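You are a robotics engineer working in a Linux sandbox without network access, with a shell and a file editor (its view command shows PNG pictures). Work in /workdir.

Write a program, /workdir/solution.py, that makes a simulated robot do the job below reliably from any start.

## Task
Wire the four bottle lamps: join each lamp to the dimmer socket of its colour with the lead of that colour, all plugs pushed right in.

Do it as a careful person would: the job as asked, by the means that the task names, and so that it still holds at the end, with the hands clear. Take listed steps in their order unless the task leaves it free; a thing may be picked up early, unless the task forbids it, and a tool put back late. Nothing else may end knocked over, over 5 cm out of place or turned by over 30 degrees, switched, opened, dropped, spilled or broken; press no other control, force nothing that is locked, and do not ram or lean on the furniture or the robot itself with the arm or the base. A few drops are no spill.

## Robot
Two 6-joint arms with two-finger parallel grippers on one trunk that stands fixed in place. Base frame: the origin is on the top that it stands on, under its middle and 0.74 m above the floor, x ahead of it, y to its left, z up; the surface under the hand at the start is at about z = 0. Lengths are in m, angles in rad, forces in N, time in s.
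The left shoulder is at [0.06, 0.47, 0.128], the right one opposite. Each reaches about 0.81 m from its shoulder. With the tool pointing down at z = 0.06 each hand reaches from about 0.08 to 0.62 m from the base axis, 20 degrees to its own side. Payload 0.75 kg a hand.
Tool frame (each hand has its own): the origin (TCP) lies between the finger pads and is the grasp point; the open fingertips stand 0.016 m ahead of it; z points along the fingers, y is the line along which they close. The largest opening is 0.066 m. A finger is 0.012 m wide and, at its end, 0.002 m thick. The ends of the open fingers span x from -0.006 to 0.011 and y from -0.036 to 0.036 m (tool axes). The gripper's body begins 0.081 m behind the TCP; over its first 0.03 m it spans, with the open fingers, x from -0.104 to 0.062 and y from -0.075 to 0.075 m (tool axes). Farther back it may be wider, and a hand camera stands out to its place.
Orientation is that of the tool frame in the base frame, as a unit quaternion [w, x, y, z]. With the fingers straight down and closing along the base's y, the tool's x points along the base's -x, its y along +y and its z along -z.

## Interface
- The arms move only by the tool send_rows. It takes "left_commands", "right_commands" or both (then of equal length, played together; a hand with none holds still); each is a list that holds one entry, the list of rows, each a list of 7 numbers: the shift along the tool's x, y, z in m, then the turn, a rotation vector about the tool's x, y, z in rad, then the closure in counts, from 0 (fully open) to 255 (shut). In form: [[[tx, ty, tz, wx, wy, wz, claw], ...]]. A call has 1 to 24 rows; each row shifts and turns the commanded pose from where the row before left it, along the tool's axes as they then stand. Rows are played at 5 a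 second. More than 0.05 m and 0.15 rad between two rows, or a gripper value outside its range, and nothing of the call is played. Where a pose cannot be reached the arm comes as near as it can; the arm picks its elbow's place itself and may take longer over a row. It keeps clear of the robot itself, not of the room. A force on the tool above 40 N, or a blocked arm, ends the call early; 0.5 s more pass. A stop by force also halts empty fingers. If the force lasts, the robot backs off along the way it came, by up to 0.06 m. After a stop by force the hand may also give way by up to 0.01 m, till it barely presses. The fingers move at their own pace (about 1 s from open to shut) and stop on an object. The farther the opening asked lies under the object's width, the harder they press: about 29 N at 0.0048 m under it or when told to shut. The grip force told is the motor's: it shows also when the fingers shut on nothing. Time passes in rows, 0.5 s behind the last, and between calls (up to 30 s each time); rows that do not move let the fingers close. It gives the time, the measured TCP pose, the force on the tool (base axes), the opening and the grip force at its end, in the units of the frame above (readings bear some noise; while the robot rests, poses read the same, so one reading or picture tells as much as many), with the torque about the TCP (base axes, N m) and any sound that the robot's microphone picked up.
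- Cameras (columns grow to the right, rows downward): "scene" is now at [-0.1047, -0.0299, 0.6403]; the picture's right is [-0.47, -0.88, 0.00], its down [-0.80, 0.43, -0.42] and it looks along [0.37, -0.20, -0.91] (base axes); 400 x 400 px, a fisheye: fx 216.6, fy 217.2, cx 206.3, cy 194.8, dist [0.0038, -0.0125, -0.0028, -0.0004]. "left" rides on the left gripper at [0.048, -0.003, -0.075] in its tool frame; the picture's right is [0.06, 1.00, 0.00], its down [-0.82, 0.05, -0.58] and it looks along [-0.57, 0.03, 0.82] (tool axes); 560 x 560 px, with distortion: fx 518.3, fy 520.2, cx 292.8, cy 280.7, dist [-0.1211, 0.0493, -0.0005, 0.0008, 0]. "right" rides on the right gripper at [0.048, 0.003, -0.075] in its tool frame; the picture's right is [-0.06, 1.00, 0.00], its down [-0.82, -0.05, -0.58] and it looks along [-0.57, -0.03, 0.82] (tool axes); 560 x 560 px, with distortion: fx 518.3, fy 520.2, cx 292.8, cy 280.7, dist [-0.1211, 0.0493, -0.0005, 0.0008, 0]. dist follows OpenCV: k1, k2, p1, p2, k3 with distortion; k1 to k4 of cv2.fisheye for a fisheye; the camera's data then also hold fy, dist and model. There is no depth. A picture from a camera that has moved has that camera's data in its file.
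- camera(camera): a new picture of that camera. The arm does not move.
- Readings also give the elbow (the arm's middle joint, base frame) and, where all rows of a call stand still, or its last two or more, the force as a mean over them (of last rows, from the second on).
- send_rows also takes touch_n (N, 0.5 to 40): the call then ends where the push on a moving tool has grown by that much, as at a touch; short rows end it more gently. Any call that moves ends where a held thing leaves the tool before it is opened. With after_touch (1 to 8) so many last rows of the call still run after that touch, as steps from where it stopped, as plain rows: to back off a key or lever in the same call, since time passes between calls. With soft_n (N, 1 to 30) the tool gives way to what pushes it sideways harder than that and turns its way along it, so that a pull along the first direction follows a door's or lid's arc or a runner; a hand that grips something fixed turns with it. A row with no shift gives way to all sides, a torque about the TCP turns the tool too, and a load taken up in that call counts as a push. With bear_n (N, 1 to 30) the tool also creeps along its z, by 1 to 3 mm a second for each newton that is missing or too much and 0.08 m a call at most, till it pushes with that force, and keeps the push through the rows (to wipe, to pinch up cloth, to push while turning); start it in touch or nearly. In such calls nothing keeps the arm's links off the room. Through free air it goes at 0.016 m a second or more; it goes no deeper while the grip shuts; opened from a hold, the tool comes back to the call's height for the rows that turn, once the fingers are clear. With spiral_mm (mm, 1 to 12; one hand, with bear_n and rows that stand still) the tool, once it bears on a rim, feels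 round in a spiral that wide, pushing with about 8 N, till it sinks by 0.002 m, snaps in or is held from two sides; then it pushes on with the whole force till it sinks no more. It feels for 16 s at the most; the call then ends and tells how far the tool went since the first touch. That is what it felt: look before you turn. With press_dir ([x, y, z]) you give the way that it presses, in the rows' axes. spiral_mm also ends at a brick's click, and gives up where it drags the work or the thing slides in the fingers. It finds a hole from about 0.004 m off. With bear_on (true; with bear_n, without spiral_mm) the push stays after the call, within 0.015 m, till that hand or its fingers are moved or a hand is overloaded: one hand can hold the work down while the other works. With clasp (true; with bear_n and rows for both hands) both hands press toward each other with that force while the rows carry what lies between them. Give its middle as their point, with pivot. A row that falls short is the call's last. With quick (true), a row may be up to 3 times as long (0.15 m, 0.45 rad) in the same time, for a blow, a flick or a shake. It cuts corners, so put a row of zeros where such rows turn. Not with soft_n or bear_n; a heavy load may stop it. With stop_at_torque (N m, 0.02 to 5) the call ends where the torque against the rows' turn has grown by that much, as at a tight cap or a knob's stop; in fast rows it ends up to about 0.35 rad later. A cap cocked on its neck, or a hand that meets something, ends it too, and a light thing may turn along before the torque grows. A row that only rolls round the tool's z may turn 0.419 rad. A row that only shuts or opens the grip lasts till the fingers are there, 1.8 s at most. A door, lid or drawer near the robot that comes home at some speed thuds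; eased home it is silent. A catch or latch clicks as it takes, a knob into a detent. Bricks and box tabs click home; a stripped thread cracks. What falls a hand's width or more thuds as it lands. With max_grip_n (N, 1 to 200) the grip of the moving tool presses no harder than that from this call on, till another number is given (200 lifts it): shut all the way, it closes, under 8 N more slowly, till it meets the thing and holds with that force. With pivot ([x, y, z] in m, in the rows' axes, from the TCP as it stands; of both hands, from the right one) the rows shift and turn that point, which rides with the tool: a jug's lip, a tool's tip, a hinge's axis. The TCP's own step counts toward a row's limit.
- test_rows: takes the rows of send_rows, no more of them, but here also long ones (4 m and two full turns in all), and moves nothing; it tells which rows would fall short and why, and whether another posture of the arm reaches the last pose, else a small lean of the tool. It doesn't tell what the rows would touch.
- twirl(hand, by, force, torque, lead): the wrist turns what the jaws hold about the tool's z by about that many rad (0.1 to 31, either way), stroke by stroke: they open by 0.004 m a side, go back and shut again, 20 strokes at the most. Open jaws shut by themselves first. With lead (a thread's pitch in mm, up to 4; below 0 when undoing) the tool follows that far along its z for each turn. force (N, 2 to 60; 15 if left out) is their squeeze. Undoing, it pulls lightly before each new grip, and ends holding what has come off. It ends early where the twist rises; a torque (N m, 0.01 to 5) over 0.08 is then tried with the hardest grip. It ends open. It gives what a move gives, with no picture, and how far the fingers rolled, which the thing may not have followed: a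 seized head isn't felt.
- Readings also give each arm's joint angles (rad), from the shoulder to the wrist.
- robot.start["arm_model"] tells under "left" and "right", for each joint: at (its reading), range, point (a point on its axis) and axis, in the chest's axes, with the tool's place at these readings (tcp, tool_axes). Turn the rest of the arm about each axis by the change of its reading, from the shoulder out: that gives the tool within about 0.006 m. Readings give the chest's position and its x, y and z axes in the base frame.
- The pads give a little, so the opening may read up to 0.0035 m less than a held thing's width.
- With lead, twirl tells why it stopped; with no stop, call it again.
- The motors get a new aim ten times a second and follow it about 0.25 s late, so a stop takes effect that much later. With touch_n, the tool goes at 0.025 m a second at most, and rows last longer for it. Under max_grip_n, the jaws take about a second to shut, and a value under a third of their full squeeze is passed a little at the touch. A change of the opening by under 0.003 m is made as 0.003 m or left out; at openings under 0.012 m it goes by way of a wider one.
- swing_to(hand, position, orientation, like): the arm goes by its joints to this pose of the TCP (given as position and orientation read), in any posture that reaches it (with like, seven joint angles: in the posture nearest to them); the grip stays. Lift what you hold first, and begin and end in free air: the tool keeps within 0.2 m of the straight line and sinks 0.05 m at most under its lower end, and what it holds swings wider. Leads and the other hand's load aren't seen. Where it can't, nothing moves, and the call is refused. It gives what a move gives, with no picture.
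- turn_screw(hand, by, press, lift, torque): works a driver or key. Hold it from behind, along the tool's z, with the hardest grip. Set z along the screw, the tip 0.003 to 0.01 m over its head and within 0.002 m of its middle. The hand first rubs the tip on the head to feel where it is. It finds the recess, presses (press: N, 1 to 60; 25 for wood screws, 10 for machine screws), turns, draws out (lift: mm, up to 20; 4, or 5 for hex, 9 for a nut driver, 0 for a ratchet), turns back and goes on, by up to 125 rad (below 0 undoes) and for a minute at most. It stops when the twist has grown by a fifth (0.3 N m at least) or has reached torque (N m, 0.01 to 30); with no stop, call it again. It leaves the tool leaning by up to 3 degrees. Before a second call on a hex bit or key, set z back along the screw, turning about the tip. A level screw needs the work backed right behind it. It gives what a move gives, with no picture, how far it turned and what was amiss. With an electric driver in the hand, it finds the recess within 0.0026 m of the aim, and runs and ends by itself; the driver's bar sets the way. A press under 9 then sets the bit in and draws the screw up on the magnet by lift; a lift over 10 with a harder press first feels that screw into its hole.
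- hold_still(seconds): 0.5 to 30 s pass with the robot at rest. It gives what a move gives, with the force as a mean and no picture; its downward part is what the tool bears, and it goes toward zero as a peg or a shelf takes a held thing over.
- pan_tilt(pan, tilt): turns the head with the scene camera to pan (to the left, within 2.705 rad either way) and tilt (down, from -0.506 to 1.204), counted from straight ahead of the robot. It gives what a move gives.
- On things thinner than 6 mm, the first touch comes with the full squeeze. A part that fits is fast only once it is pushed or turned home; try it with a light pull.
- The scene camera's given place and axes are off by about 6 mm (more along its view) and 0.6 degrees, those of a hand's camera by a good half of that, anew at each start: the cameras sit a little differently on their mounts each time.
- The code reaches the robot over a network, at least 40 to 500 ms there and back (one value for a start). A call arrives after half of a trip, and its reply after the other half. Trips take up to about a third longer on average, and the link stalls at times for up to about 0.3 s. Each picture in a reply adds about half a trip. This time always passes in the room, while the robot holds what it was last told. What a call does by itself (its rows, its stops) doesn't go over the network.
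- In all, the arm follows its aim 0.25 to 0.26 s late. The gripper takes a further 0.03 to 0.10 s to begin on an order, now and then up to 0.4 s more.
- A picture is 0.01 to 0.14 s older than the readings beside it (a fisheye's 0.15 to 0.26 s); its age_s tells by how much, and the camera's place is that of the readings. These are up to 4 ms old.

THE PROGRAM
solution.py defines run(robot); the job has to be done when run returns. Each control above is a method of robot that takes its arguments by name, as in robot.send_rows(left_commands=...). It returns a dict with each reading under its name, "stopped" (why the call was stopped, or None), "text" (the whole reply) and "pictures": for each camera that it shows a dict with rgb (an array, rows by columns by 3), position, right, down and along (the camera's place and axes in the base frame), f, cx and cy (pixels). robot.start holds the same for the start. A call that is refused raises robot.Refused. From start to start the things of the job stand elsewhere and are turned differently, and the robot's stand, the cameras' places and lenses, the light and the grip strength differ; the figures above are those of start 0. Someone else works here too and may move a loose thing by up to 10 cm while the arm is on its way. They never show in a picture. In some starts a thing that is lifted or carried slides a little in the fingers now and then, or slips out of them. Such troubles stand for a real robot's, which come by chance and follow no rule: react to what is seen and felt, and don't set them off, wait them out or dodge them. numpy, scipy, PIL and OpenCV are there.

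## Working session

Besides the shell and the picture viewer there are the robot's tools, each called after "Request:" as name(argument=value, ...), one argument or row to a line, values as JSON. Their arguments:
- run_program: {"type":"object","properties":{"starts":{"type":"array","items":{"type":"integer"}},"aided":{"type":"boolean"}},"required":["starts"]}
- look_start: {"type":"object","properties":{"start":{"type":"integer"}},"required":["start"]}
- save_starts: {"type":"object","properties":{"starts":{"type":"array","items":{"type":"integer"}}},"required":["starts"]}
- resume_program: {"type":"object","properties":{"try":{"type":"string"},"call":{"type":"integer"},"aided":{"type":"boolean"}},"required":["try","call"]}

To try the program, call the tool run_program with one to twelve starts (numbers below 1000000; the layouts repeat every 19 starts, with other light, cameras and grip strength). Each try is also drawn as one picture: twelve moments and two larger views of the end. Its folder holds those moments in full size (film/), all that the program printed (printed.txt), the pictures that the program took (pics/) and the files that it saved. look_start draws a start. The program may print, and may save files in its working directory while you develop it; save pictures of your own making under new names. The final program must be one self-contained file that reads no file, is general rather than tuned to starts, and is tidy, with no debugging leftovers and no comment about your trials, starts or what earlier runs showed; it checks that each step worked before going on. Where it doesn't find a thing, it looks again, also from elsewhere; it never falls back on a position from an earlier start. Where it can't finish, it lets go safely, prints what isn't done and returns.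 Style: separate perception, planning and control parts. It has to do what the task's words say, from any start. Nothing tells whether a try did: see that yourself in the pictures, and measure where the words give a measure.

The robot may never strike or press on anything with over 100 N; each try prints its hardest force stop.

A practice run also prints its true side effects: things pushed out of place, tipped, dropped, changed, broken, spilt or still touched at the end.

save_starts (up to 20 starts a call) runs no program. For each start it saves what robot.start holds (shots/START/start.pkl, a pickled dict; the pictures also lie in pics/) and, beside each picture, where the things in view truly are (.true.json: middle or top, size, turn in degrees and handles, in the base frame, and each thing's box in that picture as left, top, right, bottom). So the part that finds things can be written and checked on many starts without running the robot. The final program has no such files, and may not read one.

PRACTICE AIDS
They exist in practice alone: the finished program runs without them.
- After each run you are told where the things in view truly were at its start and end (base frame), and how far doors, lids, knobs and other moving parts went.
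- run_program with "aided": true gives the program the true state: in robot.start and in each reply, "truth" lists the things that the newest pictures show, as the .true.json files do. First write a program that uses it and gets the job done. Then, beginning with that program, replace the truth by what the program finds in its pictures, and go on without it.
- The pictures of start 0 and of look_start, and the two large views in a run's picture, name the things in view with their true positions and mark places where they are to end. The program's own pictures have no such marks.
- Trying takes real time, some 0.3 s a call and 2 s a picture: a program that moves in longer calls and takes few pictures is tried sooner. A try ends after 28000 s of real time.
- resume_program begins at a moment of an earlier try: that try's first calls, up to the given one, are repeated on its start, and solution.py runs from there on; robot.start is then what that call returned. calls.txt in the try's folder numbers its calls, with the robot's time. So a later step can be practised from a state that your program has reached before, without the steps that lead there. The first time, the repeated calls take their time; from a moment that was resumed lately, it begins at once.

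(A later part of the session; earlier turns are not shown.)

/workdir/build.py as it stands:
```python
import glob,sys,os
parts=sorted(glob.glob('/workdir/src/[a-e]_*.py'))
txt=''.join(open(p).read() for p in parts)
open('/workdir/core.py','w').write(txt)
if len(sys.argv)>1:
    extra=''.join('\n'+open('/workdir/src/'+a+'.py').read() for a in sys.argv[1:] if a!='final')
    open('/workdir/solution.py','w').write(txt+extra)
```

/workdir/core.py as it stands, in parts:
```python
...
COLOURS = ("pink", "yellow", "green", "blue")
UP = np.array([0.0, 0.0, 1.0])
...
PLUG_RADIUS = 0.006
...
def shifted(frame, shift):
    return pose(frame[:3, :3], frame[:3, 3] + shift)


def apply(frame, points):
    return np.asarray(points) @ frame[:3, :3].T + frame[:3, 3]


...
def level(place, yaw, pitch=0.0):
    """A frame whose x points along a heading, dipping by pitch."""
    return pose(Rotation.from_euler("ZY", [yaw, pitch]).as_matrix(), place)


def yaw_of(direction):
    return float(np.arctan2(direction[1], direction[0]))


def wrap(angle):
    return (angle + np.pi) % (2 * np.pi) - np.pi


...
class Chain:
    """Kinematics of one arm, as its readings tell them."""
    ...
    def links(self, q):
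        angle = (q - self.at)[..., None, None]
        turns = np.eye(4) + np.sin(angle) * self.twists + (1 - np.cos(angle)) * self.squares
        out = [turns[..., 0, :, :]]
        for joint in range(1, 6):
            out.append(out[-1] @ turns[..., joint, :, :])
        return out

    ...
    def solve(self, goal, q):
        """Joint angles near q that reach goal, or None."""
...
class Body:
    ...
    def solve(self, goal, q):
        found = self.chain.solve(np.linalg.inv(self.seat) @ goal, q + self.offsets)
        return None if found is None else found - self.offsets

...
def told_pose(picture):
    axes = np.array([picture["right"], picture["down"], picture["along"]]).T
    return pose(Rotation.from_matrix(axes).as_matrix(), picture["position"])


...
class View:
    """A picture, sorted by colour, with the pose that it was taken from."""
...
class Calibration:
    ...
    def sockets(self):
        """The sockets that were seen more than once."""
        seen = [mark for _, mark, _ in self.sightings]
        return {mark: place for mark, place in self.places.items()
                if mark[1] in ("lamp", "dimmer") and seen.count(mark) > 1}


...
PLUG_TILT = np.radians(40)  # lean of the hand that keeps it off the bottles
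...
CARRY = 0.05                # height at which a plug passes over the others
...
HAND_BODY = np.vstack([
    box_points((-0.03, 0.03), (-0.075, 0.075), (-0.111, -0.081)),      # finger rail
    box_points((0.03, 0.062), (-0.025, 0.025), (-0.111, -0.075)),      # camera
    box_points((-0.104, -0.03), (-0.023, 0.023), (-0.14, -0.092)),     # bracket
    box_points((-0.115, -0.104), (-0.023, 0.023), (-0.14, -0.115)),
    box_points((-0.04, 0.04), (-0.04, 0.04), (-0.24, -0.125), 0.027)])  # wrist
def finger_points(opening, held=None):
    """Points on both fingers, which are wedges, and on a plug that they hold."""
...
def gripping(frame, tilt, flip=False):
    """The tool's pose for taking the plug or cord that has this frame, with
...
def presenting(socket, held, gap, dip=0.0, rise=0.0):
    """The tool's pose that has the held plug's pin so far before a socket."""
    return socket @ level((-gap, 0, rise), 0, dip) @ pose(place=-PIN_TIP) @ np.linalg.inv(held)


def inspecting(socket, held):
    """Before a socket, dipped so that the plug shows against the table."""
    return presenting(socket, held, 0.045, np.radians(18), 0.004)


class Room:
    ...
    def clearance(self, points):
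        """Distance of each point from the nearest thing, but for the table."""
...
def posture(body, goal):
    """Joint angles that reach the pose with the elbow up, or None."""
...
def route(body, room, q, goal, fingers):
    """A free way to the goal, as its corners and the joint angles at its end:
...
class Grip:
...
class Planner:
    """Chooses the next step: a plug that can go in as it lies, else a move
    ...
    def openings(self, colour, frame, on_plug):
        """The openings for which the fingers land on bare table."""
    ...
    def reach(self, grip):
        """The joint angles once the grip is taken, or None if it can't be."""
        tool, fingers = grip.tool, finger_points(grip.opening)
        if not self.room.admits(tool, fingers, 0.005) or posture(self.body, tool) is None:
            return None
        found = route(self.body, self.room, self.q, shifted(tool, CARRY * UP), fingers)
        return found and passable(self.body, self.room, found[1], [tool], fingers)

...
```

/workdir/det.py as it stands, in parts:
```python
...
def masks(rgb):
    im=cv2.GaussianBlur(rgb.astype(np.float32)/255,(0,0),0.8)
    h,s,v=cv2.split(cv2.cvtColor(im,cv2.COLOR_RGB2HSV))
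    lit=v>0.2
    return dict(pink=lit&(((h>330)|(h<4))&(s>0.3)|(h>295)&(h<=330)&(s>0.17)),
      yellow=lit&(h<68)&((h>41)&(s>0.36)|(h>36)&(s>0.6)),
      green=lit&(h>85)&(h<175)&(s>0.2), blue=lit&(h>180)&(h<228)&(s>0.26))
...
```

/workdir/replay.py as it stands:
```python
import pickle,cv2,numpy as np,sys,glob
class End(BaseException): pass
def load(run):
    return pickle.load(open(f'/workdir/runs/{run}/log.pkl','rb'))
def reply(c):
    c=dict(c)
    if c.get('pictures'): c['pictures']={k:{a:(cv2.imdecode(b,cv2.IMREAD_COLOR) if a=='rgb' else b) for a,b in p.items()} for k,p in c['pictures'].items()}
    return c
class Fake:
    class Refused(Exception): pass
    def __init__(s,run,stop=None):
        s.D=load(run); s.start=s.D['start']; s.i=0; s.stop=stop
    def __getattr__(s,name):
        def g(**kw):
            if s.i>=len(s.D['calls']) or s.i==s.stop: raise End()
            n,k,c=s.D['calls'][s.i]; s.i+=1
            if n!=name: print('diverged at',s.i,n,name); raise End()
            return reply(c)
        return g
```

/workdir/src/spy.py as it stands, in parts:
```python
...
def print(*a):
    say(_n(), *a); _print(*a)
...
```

View /workdir/view/m.png

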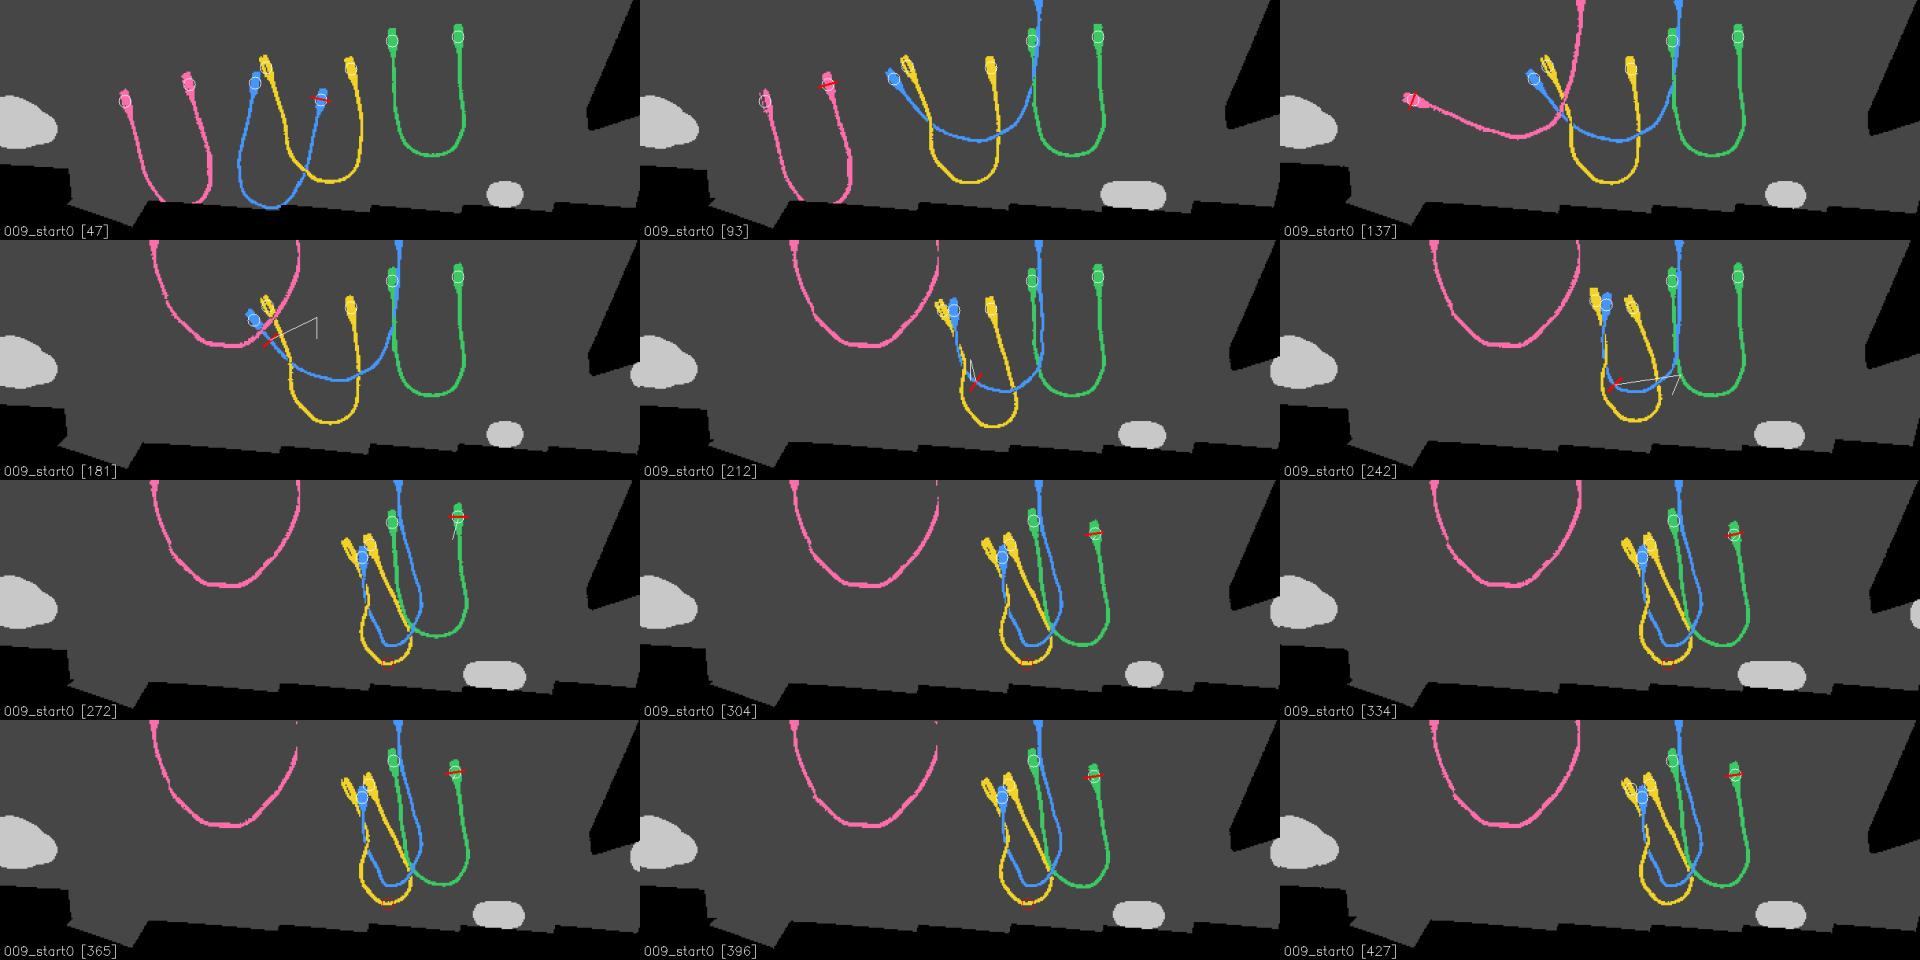

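```bash
cd /workdir && cat > t_why.py <<'EOF'
import sys, replay, numpy as np, pickle
import core as C
from core import *
np.set_printoptions(precision=2, suppress=True, linewidth=200)
run=sys.argv[1]; ats=[int(a) for a in sys.argv[2:]]
fake=replay.Fake(run, max(ats)+1)
orig=Planner.next_step
states=[]
def ns(pl):
    if fake.i in ats:
        states.append((fake.i,pickle.dumps(pl)))
        print('at',fake.i)
        for end in pl.ends:
            if not end.plug: print(end.socket,'hidden'); continue
            ops=pl.openings(end.colour,end.plug.frame,True)
            g=Grip(end,end.plug.frame,0.0,ops[0] if ops else 0.02,PLUG_TILT)
            tool=g.tool; fing=finger_points(g.opening)
            body=apply(tool,HAND_BODY)
            q=posture(pl.body,tool)
            r=route(pl.body,pl.room,pl.q,shifted(tool,CARRY*UP),fing)
            print(end.socket,(end.place*1000).round(),'open',np.array(ops)*1000,'body',round(pl.room.clearance(body).min()*1000),'zmin',round(body[:,2].min()*1000),'fing',round(pl.room.clearance(apply(tool,fing)).min()*1000),'q',q,'route',r is not None, 'reach',pl.reach(g) is not None)
    return orig(pl)
Planner.next_step=ns
try: C.run(fake)
except replay.End: pass
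pickle.dump(states,open('states.pkl','wb'))
EOF
python3 build.py && time python3 t_why.py 009_start0 47 181 212 304 586 646
```

```text
at 47
('pink', 'dimmer') [300. -34.   6.] open [26. 22. 19.] body 107 zmin 34 fing 109 q [ 1.3   0.48  1.81 -1.    0.73  1.84] route True reach True
('pink', 'lamp') [275.  59.   6.] open [26. 22. 19.] body 33 zmin 34 fing 57 q None route False reach False
('yellow', 'dimmer') [ 323. -270.    6.] open [26. 22. 19.] body 46 zmin 34 fing 88 q None route True reach False
('yellow', 'lamp') [ 324. -147.    6.] open [] body 105 zmin 34 fing 86 q [ 1.11  0.23  2.25 -1.36  0.48  2.01] route True reach True
('green', 'lamp') [ 369. -426.    6.] open [26. 22. 19.] body 38 zmin 34 fing 45 q None route True reach False
('green', 'dimmer') [ 363. -330.    6.] open [26. 22. 19.] body 47 zmin 34 fing 50 q None route True reach False
('blue', 'lamp') [ 279. -227.    6.] open [26. 22. 19.] body 122 zmin 34 fing 132 q [ 1.26  0.18  2.33 -1.01  0.88  2.33] route True reach True
('blue', 'dimmer') [ 302. -130.    6.] open [] body 110 zmin 34 fing 109 q [ 1.28  0.4   1.96 -0.92  0.95  2.15] route True reach True
at 181
('yellow', 'dimmer') [ 324. -270.    6.] open [26. 22. 19.] body 54 zmin 34 fing 70 q None route True reach False
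('yellow', 'lamp') [ 325. -149.    6.] open [] body 87 zmin 34 fing 48 q None route True reach False
('green', 'lamp') [ 369. -427.    6.] open [26. 22. 19.] body 38 zmin 34 fing 45 q None route True reach False
('green', 'dimmer') [ 363. -330.    6.] open [] body 48 zmin 34 fing 16 q None route True reach False
('blue', 'dimmer') [ 307. -128.    6.] open [] body 83 zmin 34 fing 69 q None route True reach False
at 212
('yellow', 'dimmer') [ 323. -270.    6.] open [26. 22. 19.] body 47 zmin 34 fing 68 q None route True reach False
('yellow', 'lamp') [ 320. -200.    6.] open [] body 85 zmin 34 fing 52 q None route True reach False
('green', 'lamp') [ 369. -426.    6.] open [26. 22. 19.] body 38 zmin 34 fing 45 q None route True reach False
('green', 'dimmer') [ 363. -330.    6.] open [] body 48 zmin 34 fing 16 q None route True reach False
('blue', 'dimmer') [ 321. -216.    6.] open [] body 112 zmin 34 fing 56 q [ 1.09  0.15  2.38 -1.29  0.62  2.19] route True reach True
at 304
('yellow', 'dimmer') hidden
('yellow', 'lamp') [ 328. -298.    6.] open [] body 42 zmin 34 fing 49 q None route True reach False
('green', 'lamp') [ 345. -422.    6.] open [26. 22. 19.] body 25 zmin 34 fing 64 q None route True reach False
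('green', 'dimmer') [ 362. -332.    6.] open [] body 43 zmin 34 fing 15 q None route True reach False
('blue', 'dimmer') [ 311. -287.    6.] open [] body 54 zmin 34 fing 76 q [ 1.    0.01  2.6  -1.43  0.58  2.3 ] route True reach True
setback: the green lead is not where it was
at 586
('yellow', 'dimmer') hidden
('yellow', 'lamp') [ 329. -300.    6.] open [] body 40 zmin 34 fing 40 q None route True reach False
('green', 'dimmer') [ 327. -224.    6.] open [26. 22. 19.] body 54 zmin 34 fing 54 q None route True reach False
('blue', 'dimmer') [ 316. -285.    6.] open [] body 43 zmin 34 fing 69 q None route True reach False
at 646
('yellow', 'dimmer') hidden
('yellow', 'lamp') [ 329. -300.    6.] open [] body 40 zmin 34 fing 40 q None route True reach False
('green', 'dimmer') [ 323. -222.    6.] open [26. 22. 19.] body 68 zmin 34 fing 57 q None route True reach False
('blue', 'dimmer') [ 317. -285.    6.] open [] body 43 zmin 34 fing 68 q None route True reach False
real	1m35.953s
user	1m34.961s
sys	0m1.209s
```

```bash
cd /workdir && ls shots/0 shots/0/pics; python3 - <<'EOF'
import json,glob
d=json.load(open(glob.glob('/workdir/shots/0/pics/*scene*.true.json')[0]))
print(json.dumps(d)[:2500])
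EOF
```

```text
shots/0:
pics
start.pkl

shots/0/pics:
000_left.json
000_left.png
000_left.true.json
000_right.json
000_right.png
000_right.true.json
000_scene.json
000_scene.png
000_scene.true.json
{"time_s": 0.0, "things": [{"name": "pink lead", "centre": [0.188, -0.016, 0.003], "corners": [[0.13, 0.0, 0.002], [0.141, -0.059, 0.002], [0.28, -0.04, 0.006], [0.255, 0.052, 0.006]], "top_z": 0.006, "box": [135, 181, 179, 225]}, {"name": "yellow lead", "centre": [0.223, -0.23, 0.004], "corners": [[0.167, -0.215, 0.006], [0.179, -0.277, 0.002], [0.302, -0.276, 0.006], [0.304, -0.155, 0.006]], "top_z": 0.006, "box": [184, 149, 232, 186]}, {"name": "yellow plug", "centre": [0.322, -0.27, 0.006], "size": [0.012, 0.012, 0.046], "yaw": -75.0, "tilt": 90, "foot_top_z": [-0.001, 0.012]}, {"name": "blue lead", "centre": [0.189, -0.156, 0.003], "corners": [[0.127, -0.171, 0.002], [0.258, -0.223, 0.006], [0.281, -0.127, 0.006], [0.142, -0.117, 0.002]], "top_z": 0.006, "box": [179, 164, 214, 205]}, {"name": "blue plug", "centre": [0.278, -0.227, 0.006], "size": [0.012, 0.012, 0.046], "yaw": -103.0, "tilt": 90, "foot_top_z": [0.0, 0.012]}, {"name": "green lead", "centre": [0.262, -0.385, 0.003], "corners": [[0.212, -0.354, 0.002], [0.209, -0.42, 0.002], [0.347, -0.428, 0.006], [0.341, -0.332, 0.006]], "top_z": 0.006, "box": [221, 127, 261, 161]}, {"name": "green plug", "centre": [0.362, -0.331, 0.006], "size": [0.012, 0.012, 0.046], "yaw": -87.0, "tilt": 90, "foot_top_z": [0.0, 0.012]}, {"name": "green plug", "centre": [0.367, -0.426, 0.006], "size": [0.012, 0.012, 0.046], "yaw": -87.0, "tilt": 90, "foot_top_z": [0.0, 0.012]}, {"name": "sorter base", "centre": [0.315, 0.39, 0.051], "size": [0.29, 0.09, 0.102], "yaw": -90.0, "tilt": 0, "foot_top_z": [0.0, 0.102], "box": [13, 194, 89, 257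]}, {"name": "coin sorter leaflet", "centre": [0.584, 0.39, 0.133], "size": [0.42, 0.193, 0.265], "yaw": -90.0, "tilt": 0, "foot_top_z": [0.0, 0.265], "box": [-20, 87, 98, 211]}, {"name": "green coin tube", "centre": [0.208, 0.498, 0.035], "size": [0.025, 0.025, 0.06], "yaw": 90.0, "tilt": 0, "foot_top_z": [0.005, 0.065], "box": [26, 253, 41, 264]}, {"name": "purple coin tube", "centre": [0.208, 0.444, 0.035], "size": [0.03, 0.03, 0.06], "yaw": 90.0, "tilt": 0, "foot_top_z": [0.005, 0.065], "box": [36, 246, 51, 260]}, {"name": "pink coin tube", "centre": [0.208, 0.39, 0.035], "size": [0.021, 0.021, 0.06], "yaw": 90.0, "tilt": 0, "foot_top_z": [0.005, 0.065], "box": [46, 242, 60, 252]}, {"name": "tube holder", "centre": [0.208, 0.39, 0.007], "size": [0.27, 0.048, 0.014], "yaw": -90.0, "tilt": 0, "foot_top_z": [0.0, 0.014], "box": [29, 223, 95, 280]}, {"name": "blue coin tube", "centre":
```

```bash
cd /workdir && python3 - <<'EOF'
import pickle, numpy as np
from core import *
np.set_printoptions(precision=4, suppress=True, linewidth=200)
st=pickle.load(open('shots/0/start.pkl','rb'))
ch=Chain(st,'right')
print(ch.low,ch.high,ch.at)
# zero config
L=ch.links(np.zeros(6))
for j in range(6):
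    print(j, apply(L[j],ch.points[j]), L[j][:3,:3]@ch.axes[j])
print(ch.tool(np.zeros(6)))
S=pickle.load(open('states.pkl','rb'))
pl=pickle.loads(S[0][1])
for end in pl.ends:
    for tilt in (30,40,50):
        tool=gripping(end.plug.frame,np.radians(tilt))
        sols=[]
        for q4 in (-2.5,-1.5,0,1.5):
          for q5 in (-0.6,0.6):
            wrist = apply(tool, (0, 0, -0.2)) - ch.points[1]
            q=pl.body.solve(tool,np.array([yaw_of(wrist),0.1,2.3,q4,q5,yaw_of(wrist)-q4]))
            if q is not None:
                q=wrap(q)
                if not any(np.abs(q-s).max()<0.01 for s in sols): sols.append(q)
        print(end.socket,tilt,[np.round(s,2) for s in sols if s[4]>0])
EOF
```

```text
[-3.0543 -1.8151  0.0349 -3.0543 -1.8326 -3.0543] [3.0543 1.2217 3.1067 3.0543 2.1991 3.0543] [ 0.1707 -0.3299  1.5432 -0.0019  1.9382  0.17  ]
0 [ 0.0601 -0.47    0.08  ] [0. 0. 1.]
1 [ 0.0601 -0.47    0.128 ] [-0.  1. -0.]
2 [ 0.1197 -0.47    0.428 ] [-0.  1. -0.]
3 [ 0.1197 -0.47    0.6279] [-0.0001 -0.0001  1.    ]
4 [ 0.1196 -0.47    0.7279] [-0.0001  1.      0.0001]
5 [ 0.1196 -0.4701  0.8326] [-0.0001 -0.0001  1.    ]
[[ 1.     -0.001  -0.0008  0.1195]
 [ 0.001   1.     -0.0001 -0.47  ]
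 [ 0.0008  0.0001  1.      0.9276]
 [ 0.      0.      0.      1.    ]]
('pink', 'dimmer') 30 [array([ 1.24,  0.48,  1.72, -0.67,  0.75,  1.49])]
('pink', 'dimmer') 40 [array([ 1.3 ,  0.48,  1.81, -1.  ,  0.73,  1.84])]
('pink', 'dimmer') 50 [array([ 1.36,  0.51,  1.88, -1.32,  0.79,  2.16])]
('pink', 'lamp') 30 [array([ 1.35,  0.72,  1.28, -0.58,  0.97,  1.43])]
('pink', 'lamp') 40 [array([ 1.4 ,  0.71,  1.37, -0.84,  0.92,  1.68])]
('pink', 'lamp') 50 [array([ 1.45,  0.73,  1.44, -1.1 ,  0.93,  1.93])]
('yellow', 'dimmer') 30 [array([ 0.82, -0.01,  2.5 , -0.96,  0.35,  1.49])]
('yellow', 'dimmer') 40 [array([ 0.9 ,  0.  ,  2.6 , -1.71,  0.41,  2.3 ])]
('yellow', 'dimmer') 50 [array([ 0.98,  0.08,  2.68, -2.1 ,  0.64,  2.77])]
('yellow', 'lamp') 30 [array([ 1.04,  0.23,  2.15, -0.79,  0.48,  1.41])]
('yellow', 'lamp') 40 [array([ 1.11,  0.23,  2.25, -1.36,  0.48,  2.01])]
('yellow', 'lamp') 50 [array([ 1.17,  0.27,  2.33, -1.8 ,  0.62,  2.5 ])]
('green', 'lamp') 30 [array([ 0.18, -0.09,  2.6 , -0.51,  0.15,  0.67])]
('green', 'lamp') 40 [array([ 0.2 , -0.09,  2.72, -2.67,  0.22,  2.85])]
('green', 'lamp') 50 [array([ 0.23, -0.01,  2.82, -2.9 ,  0.57,  3.1 ])]
('green', 'dimmer') 30 [array([ 0.59, -0.  ,  2.49, -0.94,  0.33,  1.44])]
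('green', 'dimmer') 40 [array([ 0.66,  0.01,  2.6 , -1.75,  0.39,  2.31])]
('green', 'dimmer') 50 [array([ 0.74,  0.08,  2.68, -2.16,  0.62,  2.79])]
('blue', 'lamp') 30 [array([ 1.16,  0.13,  2.3 , -0.79,  0.78,  2.05])]
('blue', 'lamp') 40 [array([ 1.26,  0.18,  2.33, -1.01,  0.88,  2.33])]
('blue', 'lamp') 50 [array([ 1.35,  0.26,  2.35, -1.17,  1.  ,  2.56])]
('blue', 'dimmer') 30 [array([ 1.2 ,  0.36,  1.93, -0.7 ,  0.89,  1.92])]
('blue', 'dimmer') 40 [array([ 1.28,  0.4 ,  1.96, -0.92,  0.95,  2.15])]
('blue', 'dimmer') 50 [array([ 1.35,  0.46,  1.98, -1.1 ,  1.05,  2.36])]
```

```bash
cd /workdir && cat > t_lay.py <<'EOF'
import json,glob,cv2,numpy as np
col=dict(pink=(170,110,255),yellow=(40,210,240),green=(100,200,60),blue=(255,150,70))
ims=[]
for s in range(19):
    d=json.load(open(f'/workdir/shots/{s}/pics/000_scene.true.json'))['things']
    im=np.full((230,480,3),50,np.uint8)
    px=lambda p:(int((0.2-p[1])*600),int((0.48-p[0])*600))
    for t in d:
        c=t['name'].split()[0]
        if t['name'].endswith(' lead'):
            P=[t['corners'][i] for i in range(4)]
            for a,b in zip(P,P[1:]+P[:1]):
                if not (a[2]>0.005 and b[2]>0.005 and min(a[0],b[0])>0.23): cv2.line(im,px(a),px(b),col[c],1)
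        elif t['name'].endswith(' plug'):
            a=np.radians(t['yaw']+90); v=np.array([np.cos(a),np.sin(a)])*0.018; p=np.array(t['centre'][:2])
            cv2.line(im,px(p-v),px(p+v),col[c],5)
        elif 'lamp' in t['name'] or 'dimmer' in t['name']:
            if 'centre' in t: cv2.circle(im,px(t['centre']),18,col.get(c,(200,200,200)),1)
    cv2.putText(im,str(s),(5,220),0,0.7,(255,255,255),1); im[:,-1]=255; im[-1]=255
    ims.append(im)
ims.append(ims[0]*0)
cv2.imwrite('view/m.png',np.vstack([np.hstack(ims[i:i+4]) for i in range(0,20,4)]))
EOF
python3 t_lay.py; python3 - <<'EOF'
import replay,collections
D=replay.load('009_start0')
print(collections.Counter((n,bool(c.get('pictures'))) for n,k,c in D['calls']))
print(D['calls'][-1][2]['time_s'], sum(len(k['right_commands'][0]) for n,k,c in D['calls'] if n=='send_rows'))
EOF
tail -1 runs/009_start0/trace.txt
```

```text
Counter({('send_rows', False): 704, ('test_rows', False): 420, ('camera', True): 329})
1793.3 5166
cpu 180 s; sounds []
```

View /workdir/view/m.png

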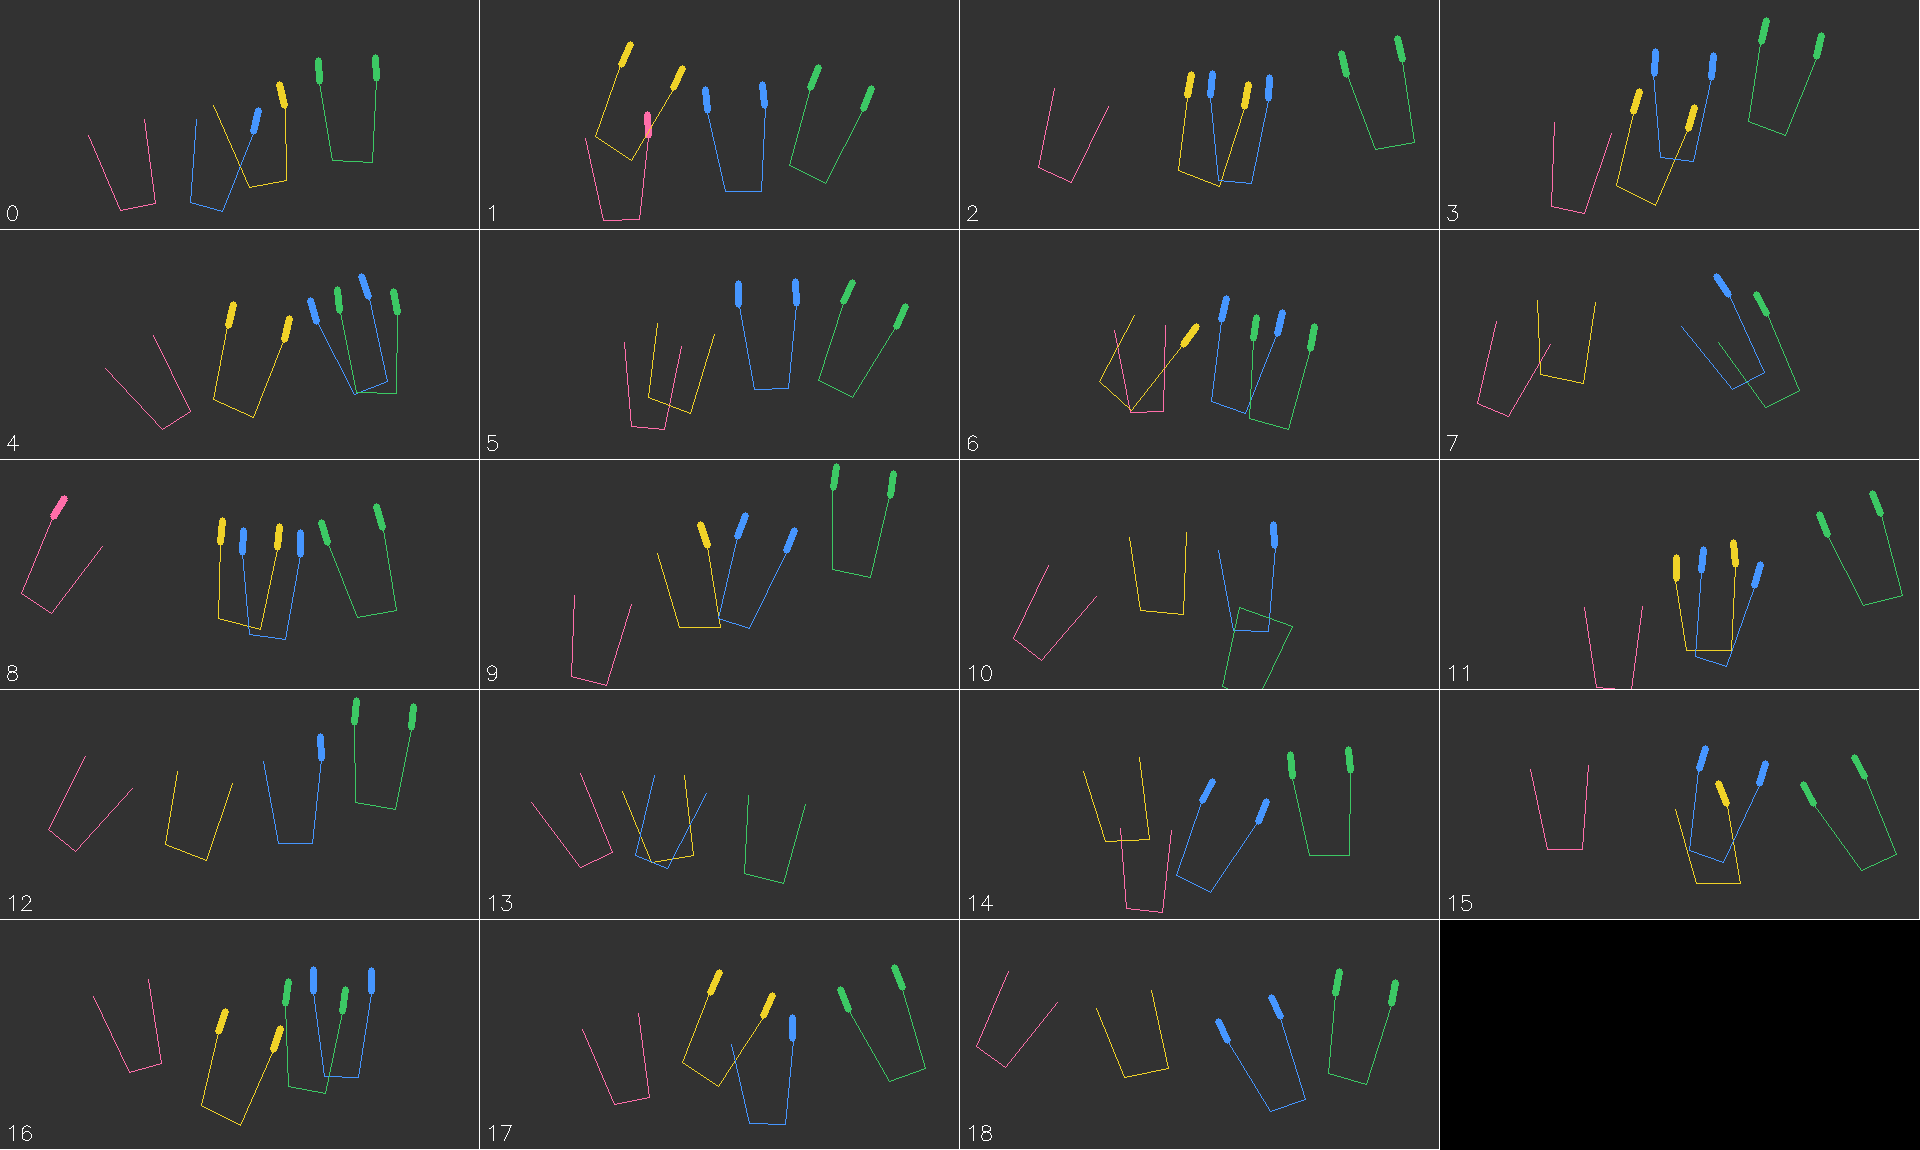

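```bash
cd /workdir && cp -r src src_v1 && cat > t_tilt.py <<'EOF'
import pickle, numpy as np
from core import *
np.set_printoptions(precision=2, suppress=True, linewidth=200)
S=pickle.load(open('states.pkl','rb'))
pl=pickle.loads(S[0][1]); ch=pl.body.chain
def ik(goal):
    L=ch.links(np.zeros(6)); P=[apply(L[j],ch.points[j]) for j in range(6)]
    w=apply(goal,(0,0,-0.1997))-P[1]
    up=P[2]-P[1]; a=np.linalg.norm(up); d=np.arctan2(up[0],up[2]); b=np.linalg.norm(P[4]-P[2]); r=np.linalg.norm(w)
    q1=yaw_of(w); bend=np.arccos((r*r-a*a-b*b)/(2*a*b))
    q2=np.arccos(w[2]/r)-np.arctan2(b*np.sin(bend),a+b*np.cos(bend))-d; q3=bend+d
    R=Rotation.from_euler('ZY',[q1,q2+q3]).as_matrix().T@goal[:3,:3]
    return np.r_[q1,q2,q3,Rotation.from_matrix(R).as_euler('ZYZ')]
for name,p in sorted(pl.sockets.items(),key=lambda s:s[1][1]):
    sock=level(p,pl.row.yaw); print(name)
    for tilt in (10,20,25,30,35,40,45,50,55):
        f=level((0,0,PLUG_RADIUS),0); held=np.linalg.inv(gripping(f,np.radians(tilt)))@f
        t=presenting(sock,held,-0.013); t2=inspecting(sock,held); t3=presenting(sock,held,0.02)
        print('  ',tilt,'body %4.0f fing %4.0f'%(pl.room.clearance(apply(t,HAND_BODY)).min()*1000,pl.room.clearance(apply(t,finger_points(0.022))).min()*1000),ik(t),ik(t3),ik(t2))
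EOF
python3 t_tilt.py | awk 'NR<=40 || NR>60'
```

```text
('green', 'lamp')
   10 body  -27 fing    2 [ 0.11  0.07  2.16 -0.03  0.74  0.13] [ 0.12 -0.02  2.28 -0.03  0.71  0.14] [0.11 0.07 2.11 0.02 1.1  0.1 ]
   20 body  -24 fing    4 [ 0.13 -0.01  2.3  -0.08  0.51  0.19] [ 0.14 -0.1   2.41 -0.1   0.49  0.22] [ 0.12 -0.04  2.23 -0.01  0.91  0.12]
   25 body  -21 fing    4 [ 0.13 -0.04  2.37 -0.14  0.39  0.25] [ 0.15 -0.14  2.48 -0.17  0.37  0.29] [ 0.13 -0.09  2.3  -0.02  0.81  0.14]
   30 body  -16 fing    4 [ 0.14 -0.06  2.43 -0.27  0.26  0.38] [ 0.16 -0.16  2.54 -0.32  0.26  0.44] [ 0.14 -0.14  2.37 -0.04  0.71  0.16]
   35 body   -2 fing    4 [ 0.15 -0.08  2.5  -0.62  0.14  0.74] [ 0.17 -0.18  2.61 -0.73  0.15  0.87] [ 0.15 -0.19  2.43 -0.07  0.6   0.2 ]
   40 body   11 fing    4 [ 0.16 -0.08  2.56 -1.83  0.1   1.96] [ 0.19 -0.18  2.67 -1.86  0.12  2.  ] [ 0.16 -0.23  2.5  -0.12  0.49  0.25]
   45 body   24 fing    4 [ 0.17 -0.07  2.62 -2.56  0.22  2.69] [ 0.2  -0.17  2.73 -2.5   0.24  2.66] [ 0.17 -0.26  2.56 -0.21  0.38  0.34]
   50 body   37 fing    4 [ 0.18 -0.05  2.67 -2.76  0.37  2.9 ] [ 0.22 -0.14  2.78 -2.71  0.39  2.87] [ 0.19 -0.29  2.63 -0.37  0.27  0.51]
   55 body   26 fing    4 [ 0.19 -0.01  2.72 -2.84  0.54  2.99] [ 0.23 -0.09  2.83 -2.79  0.58  2.98] [ 0.2  -0.31  2.69 -0.79  0.17  0.94]
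('blue', 'lamp')
   10 body  -27 fing    2 [ 0.38  0.13  2.07 -0.09  0.78  0.43] [ 0.42  0.05  2.19 -0.1   0.75  0.48] [0.37 0.13 2.02 0.06 1.12 0.34]
   20 body  -24 fing    4 [ 0.42  0.06  2.21 -0.26  0.57  0.61] [ 0.47 -0.03  2.32 -0.3   0.55  0.69] [ 0.41  0.03  2.15 -0.02  0.93  0.42]
   25 body  -21 fing    4 [ 0.44  0.03  2.27 -0.41  0.47  0.77] [ 0.5  -0.05  2.38 -0.46  0.47  0.87] [ 0.43 -0.02  2.21 -0.07  0.84  0.47]
   30 body  -16 fing    4 [ 0.47  0.01  2.34 -0.64  0.39  1.01] [ 0.53 -0.07  2.44 -0.71  0.4   1.13] [ 0.46 -0.06  2.27 -0.14  0.74  0.55]
   35 body   -2 fing    4 [ 0.5   0.    2.4  -0.98  0.33  1.37] [ 0.56 -0.08  2.5  -1.04  0.36  1.49] [ 0.49 -0.1   2.34 -0.23  0.65  0.65]
   40 body   11 fing    4 [ 0.52  0.    2.45 -1.4   0.33  1.81] [ 0.6  -0.08  2.55 -1.42  0.37  1.89] [ 0.52 -0.13  2.4  -0.35  0.56  0.79]
   45 body   24 fing    4 [ 0.55  0.01  2.51 -1.78  0.39  2.2 ] [ 0.64 -0.06  2.6  -1.74  0.44  2.23] [ 0.56 -0.15  2.46 -0.53  0.49  0.99]
   50 body   37 fing    4 [ 0.58  0.04  2.55 -2.04  0.49  2.48] [ 0.67 -0.03  2.65 -1.97  0.54  2.49] [ 0.6  -0.17  2.52 -0.78  0.44  1.25]
   55 body   49 fing    4 [ 0.61  0.07  2.6  -2.2   0.61  2.68] [ 0.71  0.02  2.69 -2.12  0.67  2.68] [ 0.64 -0.18  2.57 -1.09  0.41  1.58]
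('blue', 'dimmer')
   10 body   -2 fing    2 [ 0.58  0.23  1.92 -0.13  0.84  0.65] [ 0.63  0.16  2.03 -0.14  0.81  0.72] [0.57 0.23 1.88 0.08 1.15 0.52]
   20 body   15 fing    4 [ 0.64  0.17  2.05 -0.34  0.66  0.87] [ 0.7   0.1   2.15 -0.37  0.65  0.96] [ 0.62  0.14  2.   -0.02  0.97  0.63]
   25 body   24 fing    4 [ 0.67  0.15  2.11 -0.49  0.58  1.03] [ 0.73  0.08  2.21 -0.54  0.58  1.14] [ 0.65  0.1   2.06 -0.1   0.89  0.71]
   30 body   32 fing    4 [ 0.7   0.13  2.17 -0.69  0.52  1.25] [ 0.77  0.07  2.27 -0.74  0.54  1.36] [ 0.69  0.07  2.11 -0.18  0.8   0.8 ]
   35 body   40 fing    4 [ 0.73  0.13  2.23 -0.94  0.49  1.5 ] [ 0.81  0.06  2.32 -0.98  0.52  1.61] [ 0.72  0.04  2.17 -0.29  0.73  0.92]
   40 body   46 fing    4 [ 0.76  0.13  2.28 -1.21  0.49  1.79] [ 0.84  0.07  2.36 -1.22  0.53  1.88] [ 0.76  0.01  2.23 -0.43  0.66  1.07]
   45 body   53 fing    4 [ 0.79  0.14  2.32 -1.46  0.53  2.06] [ 0.88  0.08  2.41 -1.44  0.58  2.12] [ 0.8  -0.    2.28 -0.6   0.61  1.25]
   50 body   62 fing    4 [ 0.83  0.16  2.37 -1.67  0.6   2.29] [ 0.92  0.11  2.44 -1.62  0.65  2.33] [ 0.84 -0.01  2.33 -0.8   0.58  1.47]
   55 body   70 fing    4 [ 0.86  0.19  2.4  -1.82  0.69  2.48] [ 0.96  0.15  2.47 -1.76  0.75  2.5 ] [ 0.89 -0.01  2.38 -1.02  0.58  1.71]
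('green', 'dimmer')
   10 body   19 fing    2 [ 0.66  0.29  1.83 -0.14  0.88  0.73] [ 0.71  0.22  1.94 -0.15  0.85  0.8 ] [0.64 0.29 1.79 0.09 1.17 0.6 ]
   20 body   31 fing    4 [ 0.71  0.23  1.96 -0.35  0.71  0.95] [ 0.78  0.17  2.06 -0.38  0.7   1.04] [ 0.7   0.21  1.91 -0.03  1.    0.71]
   25 body   37 fing    4 [ 0.75  0.21  2.02 -0.5   0.64  1.1 ] [ 0.81  0.15  2.12 -0.54  0.64  1.21] [ 0.73  0.17  1.97 -0.1   0.92  0.79]
   30 body   44 fing    4 [ 0.78  0.2   2.08 -0.68  0.59  1.3 ] [ 0.85  0.14  2.17 -0.73  0.6   1.4 ] [ 0.77  0.14  2.02 -0.19  0.84  0.88]
   35 body   51 fing    4 [ 0.81  0.19  2.13 -0.9   0.56  1.53] [ 0.89  0.13  2.22 -0.93  0.58  1.63] [ 0.8   0.11  2.08 -0.31  0.77  1.  ]
   40 body   59 fing    4 [ 0.84  0.19  2.18 -1.13  0.56  1.77] [ 0.92  0.14  2.26 -1.15  0.6   1.86] [ 0.84  0.09  2.13 -0.44  0.71  1.15]
   45 body   66 fing    4 [ 0.88  0.2   2.22 -1.35  0.59  2.01] [ 0.96  0.15  2.3  -1.34  0.63  2.08] [ 0.88  0.07  2.18 -0.6   0.66  1.32]
   50 body   72 fing    4 [ 0.91  0.22  2.26 -1.54  0.65  2.22] [ 1.    0.18  2.33 -1.51  0.7   2.27] [ 0.92  0.07  2.23 -0.79  0.64  1.52]
   55 body   79 fing    4 [ 0.94  0.25  2.29 -1.7   0.72  2.39] [ 1.03  0.21  2.36 -1.64  0.78  2.43] [ 0.96  0.07  2.28 -0.98  0.64  1.73]
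('yellow', 'lamp')
   10 body  -27 fing    2 [ 0.9   0.62  1.29 -0.15  1.13  0.95] [ 0.95  0.55  1.41 -0.16  1.09  1.01] [0.88 0.62 1.23 0.11 1.37 0.85]
   20 body  -24 fing    4 [ 0.96  0.56  1.42 -0.34  0.98  1.12] [ 1.01  0.5   1.52 -0.36  0.96  1.2 ] [ 0.94  0.54  1.37 -0.03  1.21  0.95]
   25 body  -21 fing    4 [ 0.99  0.54  1.49 -0.46  0.92  1.23] [ 1.05  0.48  1.58 -0.48  0.91  1.31] [ 0.97  0.51  1.43 -0.11  1.14  1.01]
   30 body  -16 fing    4 [ 1.02  0.52  1.54 -0.59  0.87  1.35] [ 1.08  0.47  1.63 -0.61  0.87  1.43] [ 1.01  0.48  1.49 -0.2   1.07  1.09]
   35 body   -2 fing    4 [ 1.04  0.51  1.59 -0.73  0.84  1.48] [ 1.11  0.47  1.67 -0.75  0.85  1.57] [ 1.04  0.46  1.54 -0.3   1.01  1.18]
   40 body   11 fing    4 [ 1.07  0.51  1.64 -0.87  0.82  1.63] [ 1.14  0.47  1.71 -0.89  0.85  1.71] [ 1.07  0.44  1.59 -0.41  0.96  1.28]
   45 body   24 fing    4 [ 1.1   0.52  1.68 -1.02  0.83  1.78] [ 1.17  0.48  1.75 -1.03  0.86  1.85] [ 1.11  0.43  1.64 -0.53  0.92  1.4 ]
   50 body   37 fing    4 [ 1.13  0.53  1.71 -1.17  0.85  1.92] [ 1.2   0.5   1.77 -1.16  0.89  1.98] [ 1.14  0.42  1.68 -0.66  0.89  1.52]
   55 body   49 fing    4 [ 1.15  0.55  1.74 -1.3   0.89  2.05] [ 1.22  0.52  1.8  -1.28  0.93  2.11] [ 1.17  0.42  1.72 -0.8   0.88  1.65]
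('pink', 'lamp')
   10 body  -27 fing    2 [ 1.    0.95  0.66 -0.15  1.43  1.01] [ 1.05  0.85  0.86 -0.15  1.35  1.07] [0.98 1.   0.54 0.12 1.68 0.99]
   20 body  -24 fing    4 [ 1.05  0.85  0.89 -0.32  1.24  1.13] [ 1.1   0.78  1.03 -0.33  1.19  1.2 ] [ 1.04  0.85  0.8  -0.03  1.47  1.04]
   25 body  -21 fing    4 [ 1.08  0.81  0.98 -0.42  1.16  1.2 ] [ 1.13  0.75  1.1  -0.43  1.13  1.28] [ 1.07  0.81  0.9  -0.11  1.38  1.08]
   30 body  -16 fing    4 [ 1.1   0.79  1.05 -0.52  1.1   1.29] [ 1.16  0.73  1.16 -0.54  1.09  1.37] [ 1.09  0.77  0.98 -0.19  1.3   1.13]
   35 body   -2 fing    4 [ 1.13  0.77  1.12 -0.64  1.06  1.39] [ 1.19  0.72  1.21 -0.66  1.05  1.47] [ 1.12  0.74  1.05 -0.28  1.24  1.2 ]
   40 body   11 fing    4 [ 1.15  0.77  1.17 -0.76  1.02  1.5 ] [ 1.21  0.72  1.26 -0.77  1.03  1.58] [ 1.15  0.71  1.12 -0.38  1.18  1.27]
   45 body   24 fing    4 [ 1.18  0.76  1.22 -0.88  1.01  1.61] [ 1.24  0.72  1.3  -0.89  1.03  1.68] [ 1.18  0.69  1.17 -0.48  1.13  1.36]
   50 body   37 fing    4 [ 1.2   0.77  1.26 -1.    1.01  1.72] [ 1.26  0.73  1.33 -1.01  1.03  1.79] [ 1.21  0.68  1.23 -0.59  1.09  1.45]
   55 body   49 fing    4 [ 1.22  0.78  1.29 -1.12  1.02  1.83] [ 1.28  0.75  1.36 -1.13  1.05  1.89] [ 1.24  0.68  1.27 -0.7   1.07  1.55]
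```

```bash
cd /workdir && cat > t_crop.py <<'EOF'
import replay,sys,cv2,numpy as np
from core import *
run=sys.argv[1]; a,b=int(sys.argv[2]),int(sys.argv[3])
D=replay.load(run); ims=[]; ms=[]
for i,(n,k,c) in enumerate(D['calls'],1):
    if a<=i<=b and n=='camera':
        p=replay.reply(c)['pictures']['right']; v=View(p,told_pose(p))
        im=p['rgb'].copy(); cv2.putText(im,str(i),(5,20),0,0.6,(255,255,255),2); ims.append(im)
        m=np.zeros_like(im)
        for c,rgb in zip(COLOURS,((255,110,170),(240,210,40),(60,200,100),(70,150,255))): m[v.masks[c]]=rgb
        ms.append(m)
ims=ims[:3]; ms=ms[:3]
cv2.imwrite('view/m.png',np.vstack([np.hstack(ims),np.hstack(ms)])[...,::-1])
EOF
python3 t_crop.py 009_start0 262 272
```

```text
(no output)
```

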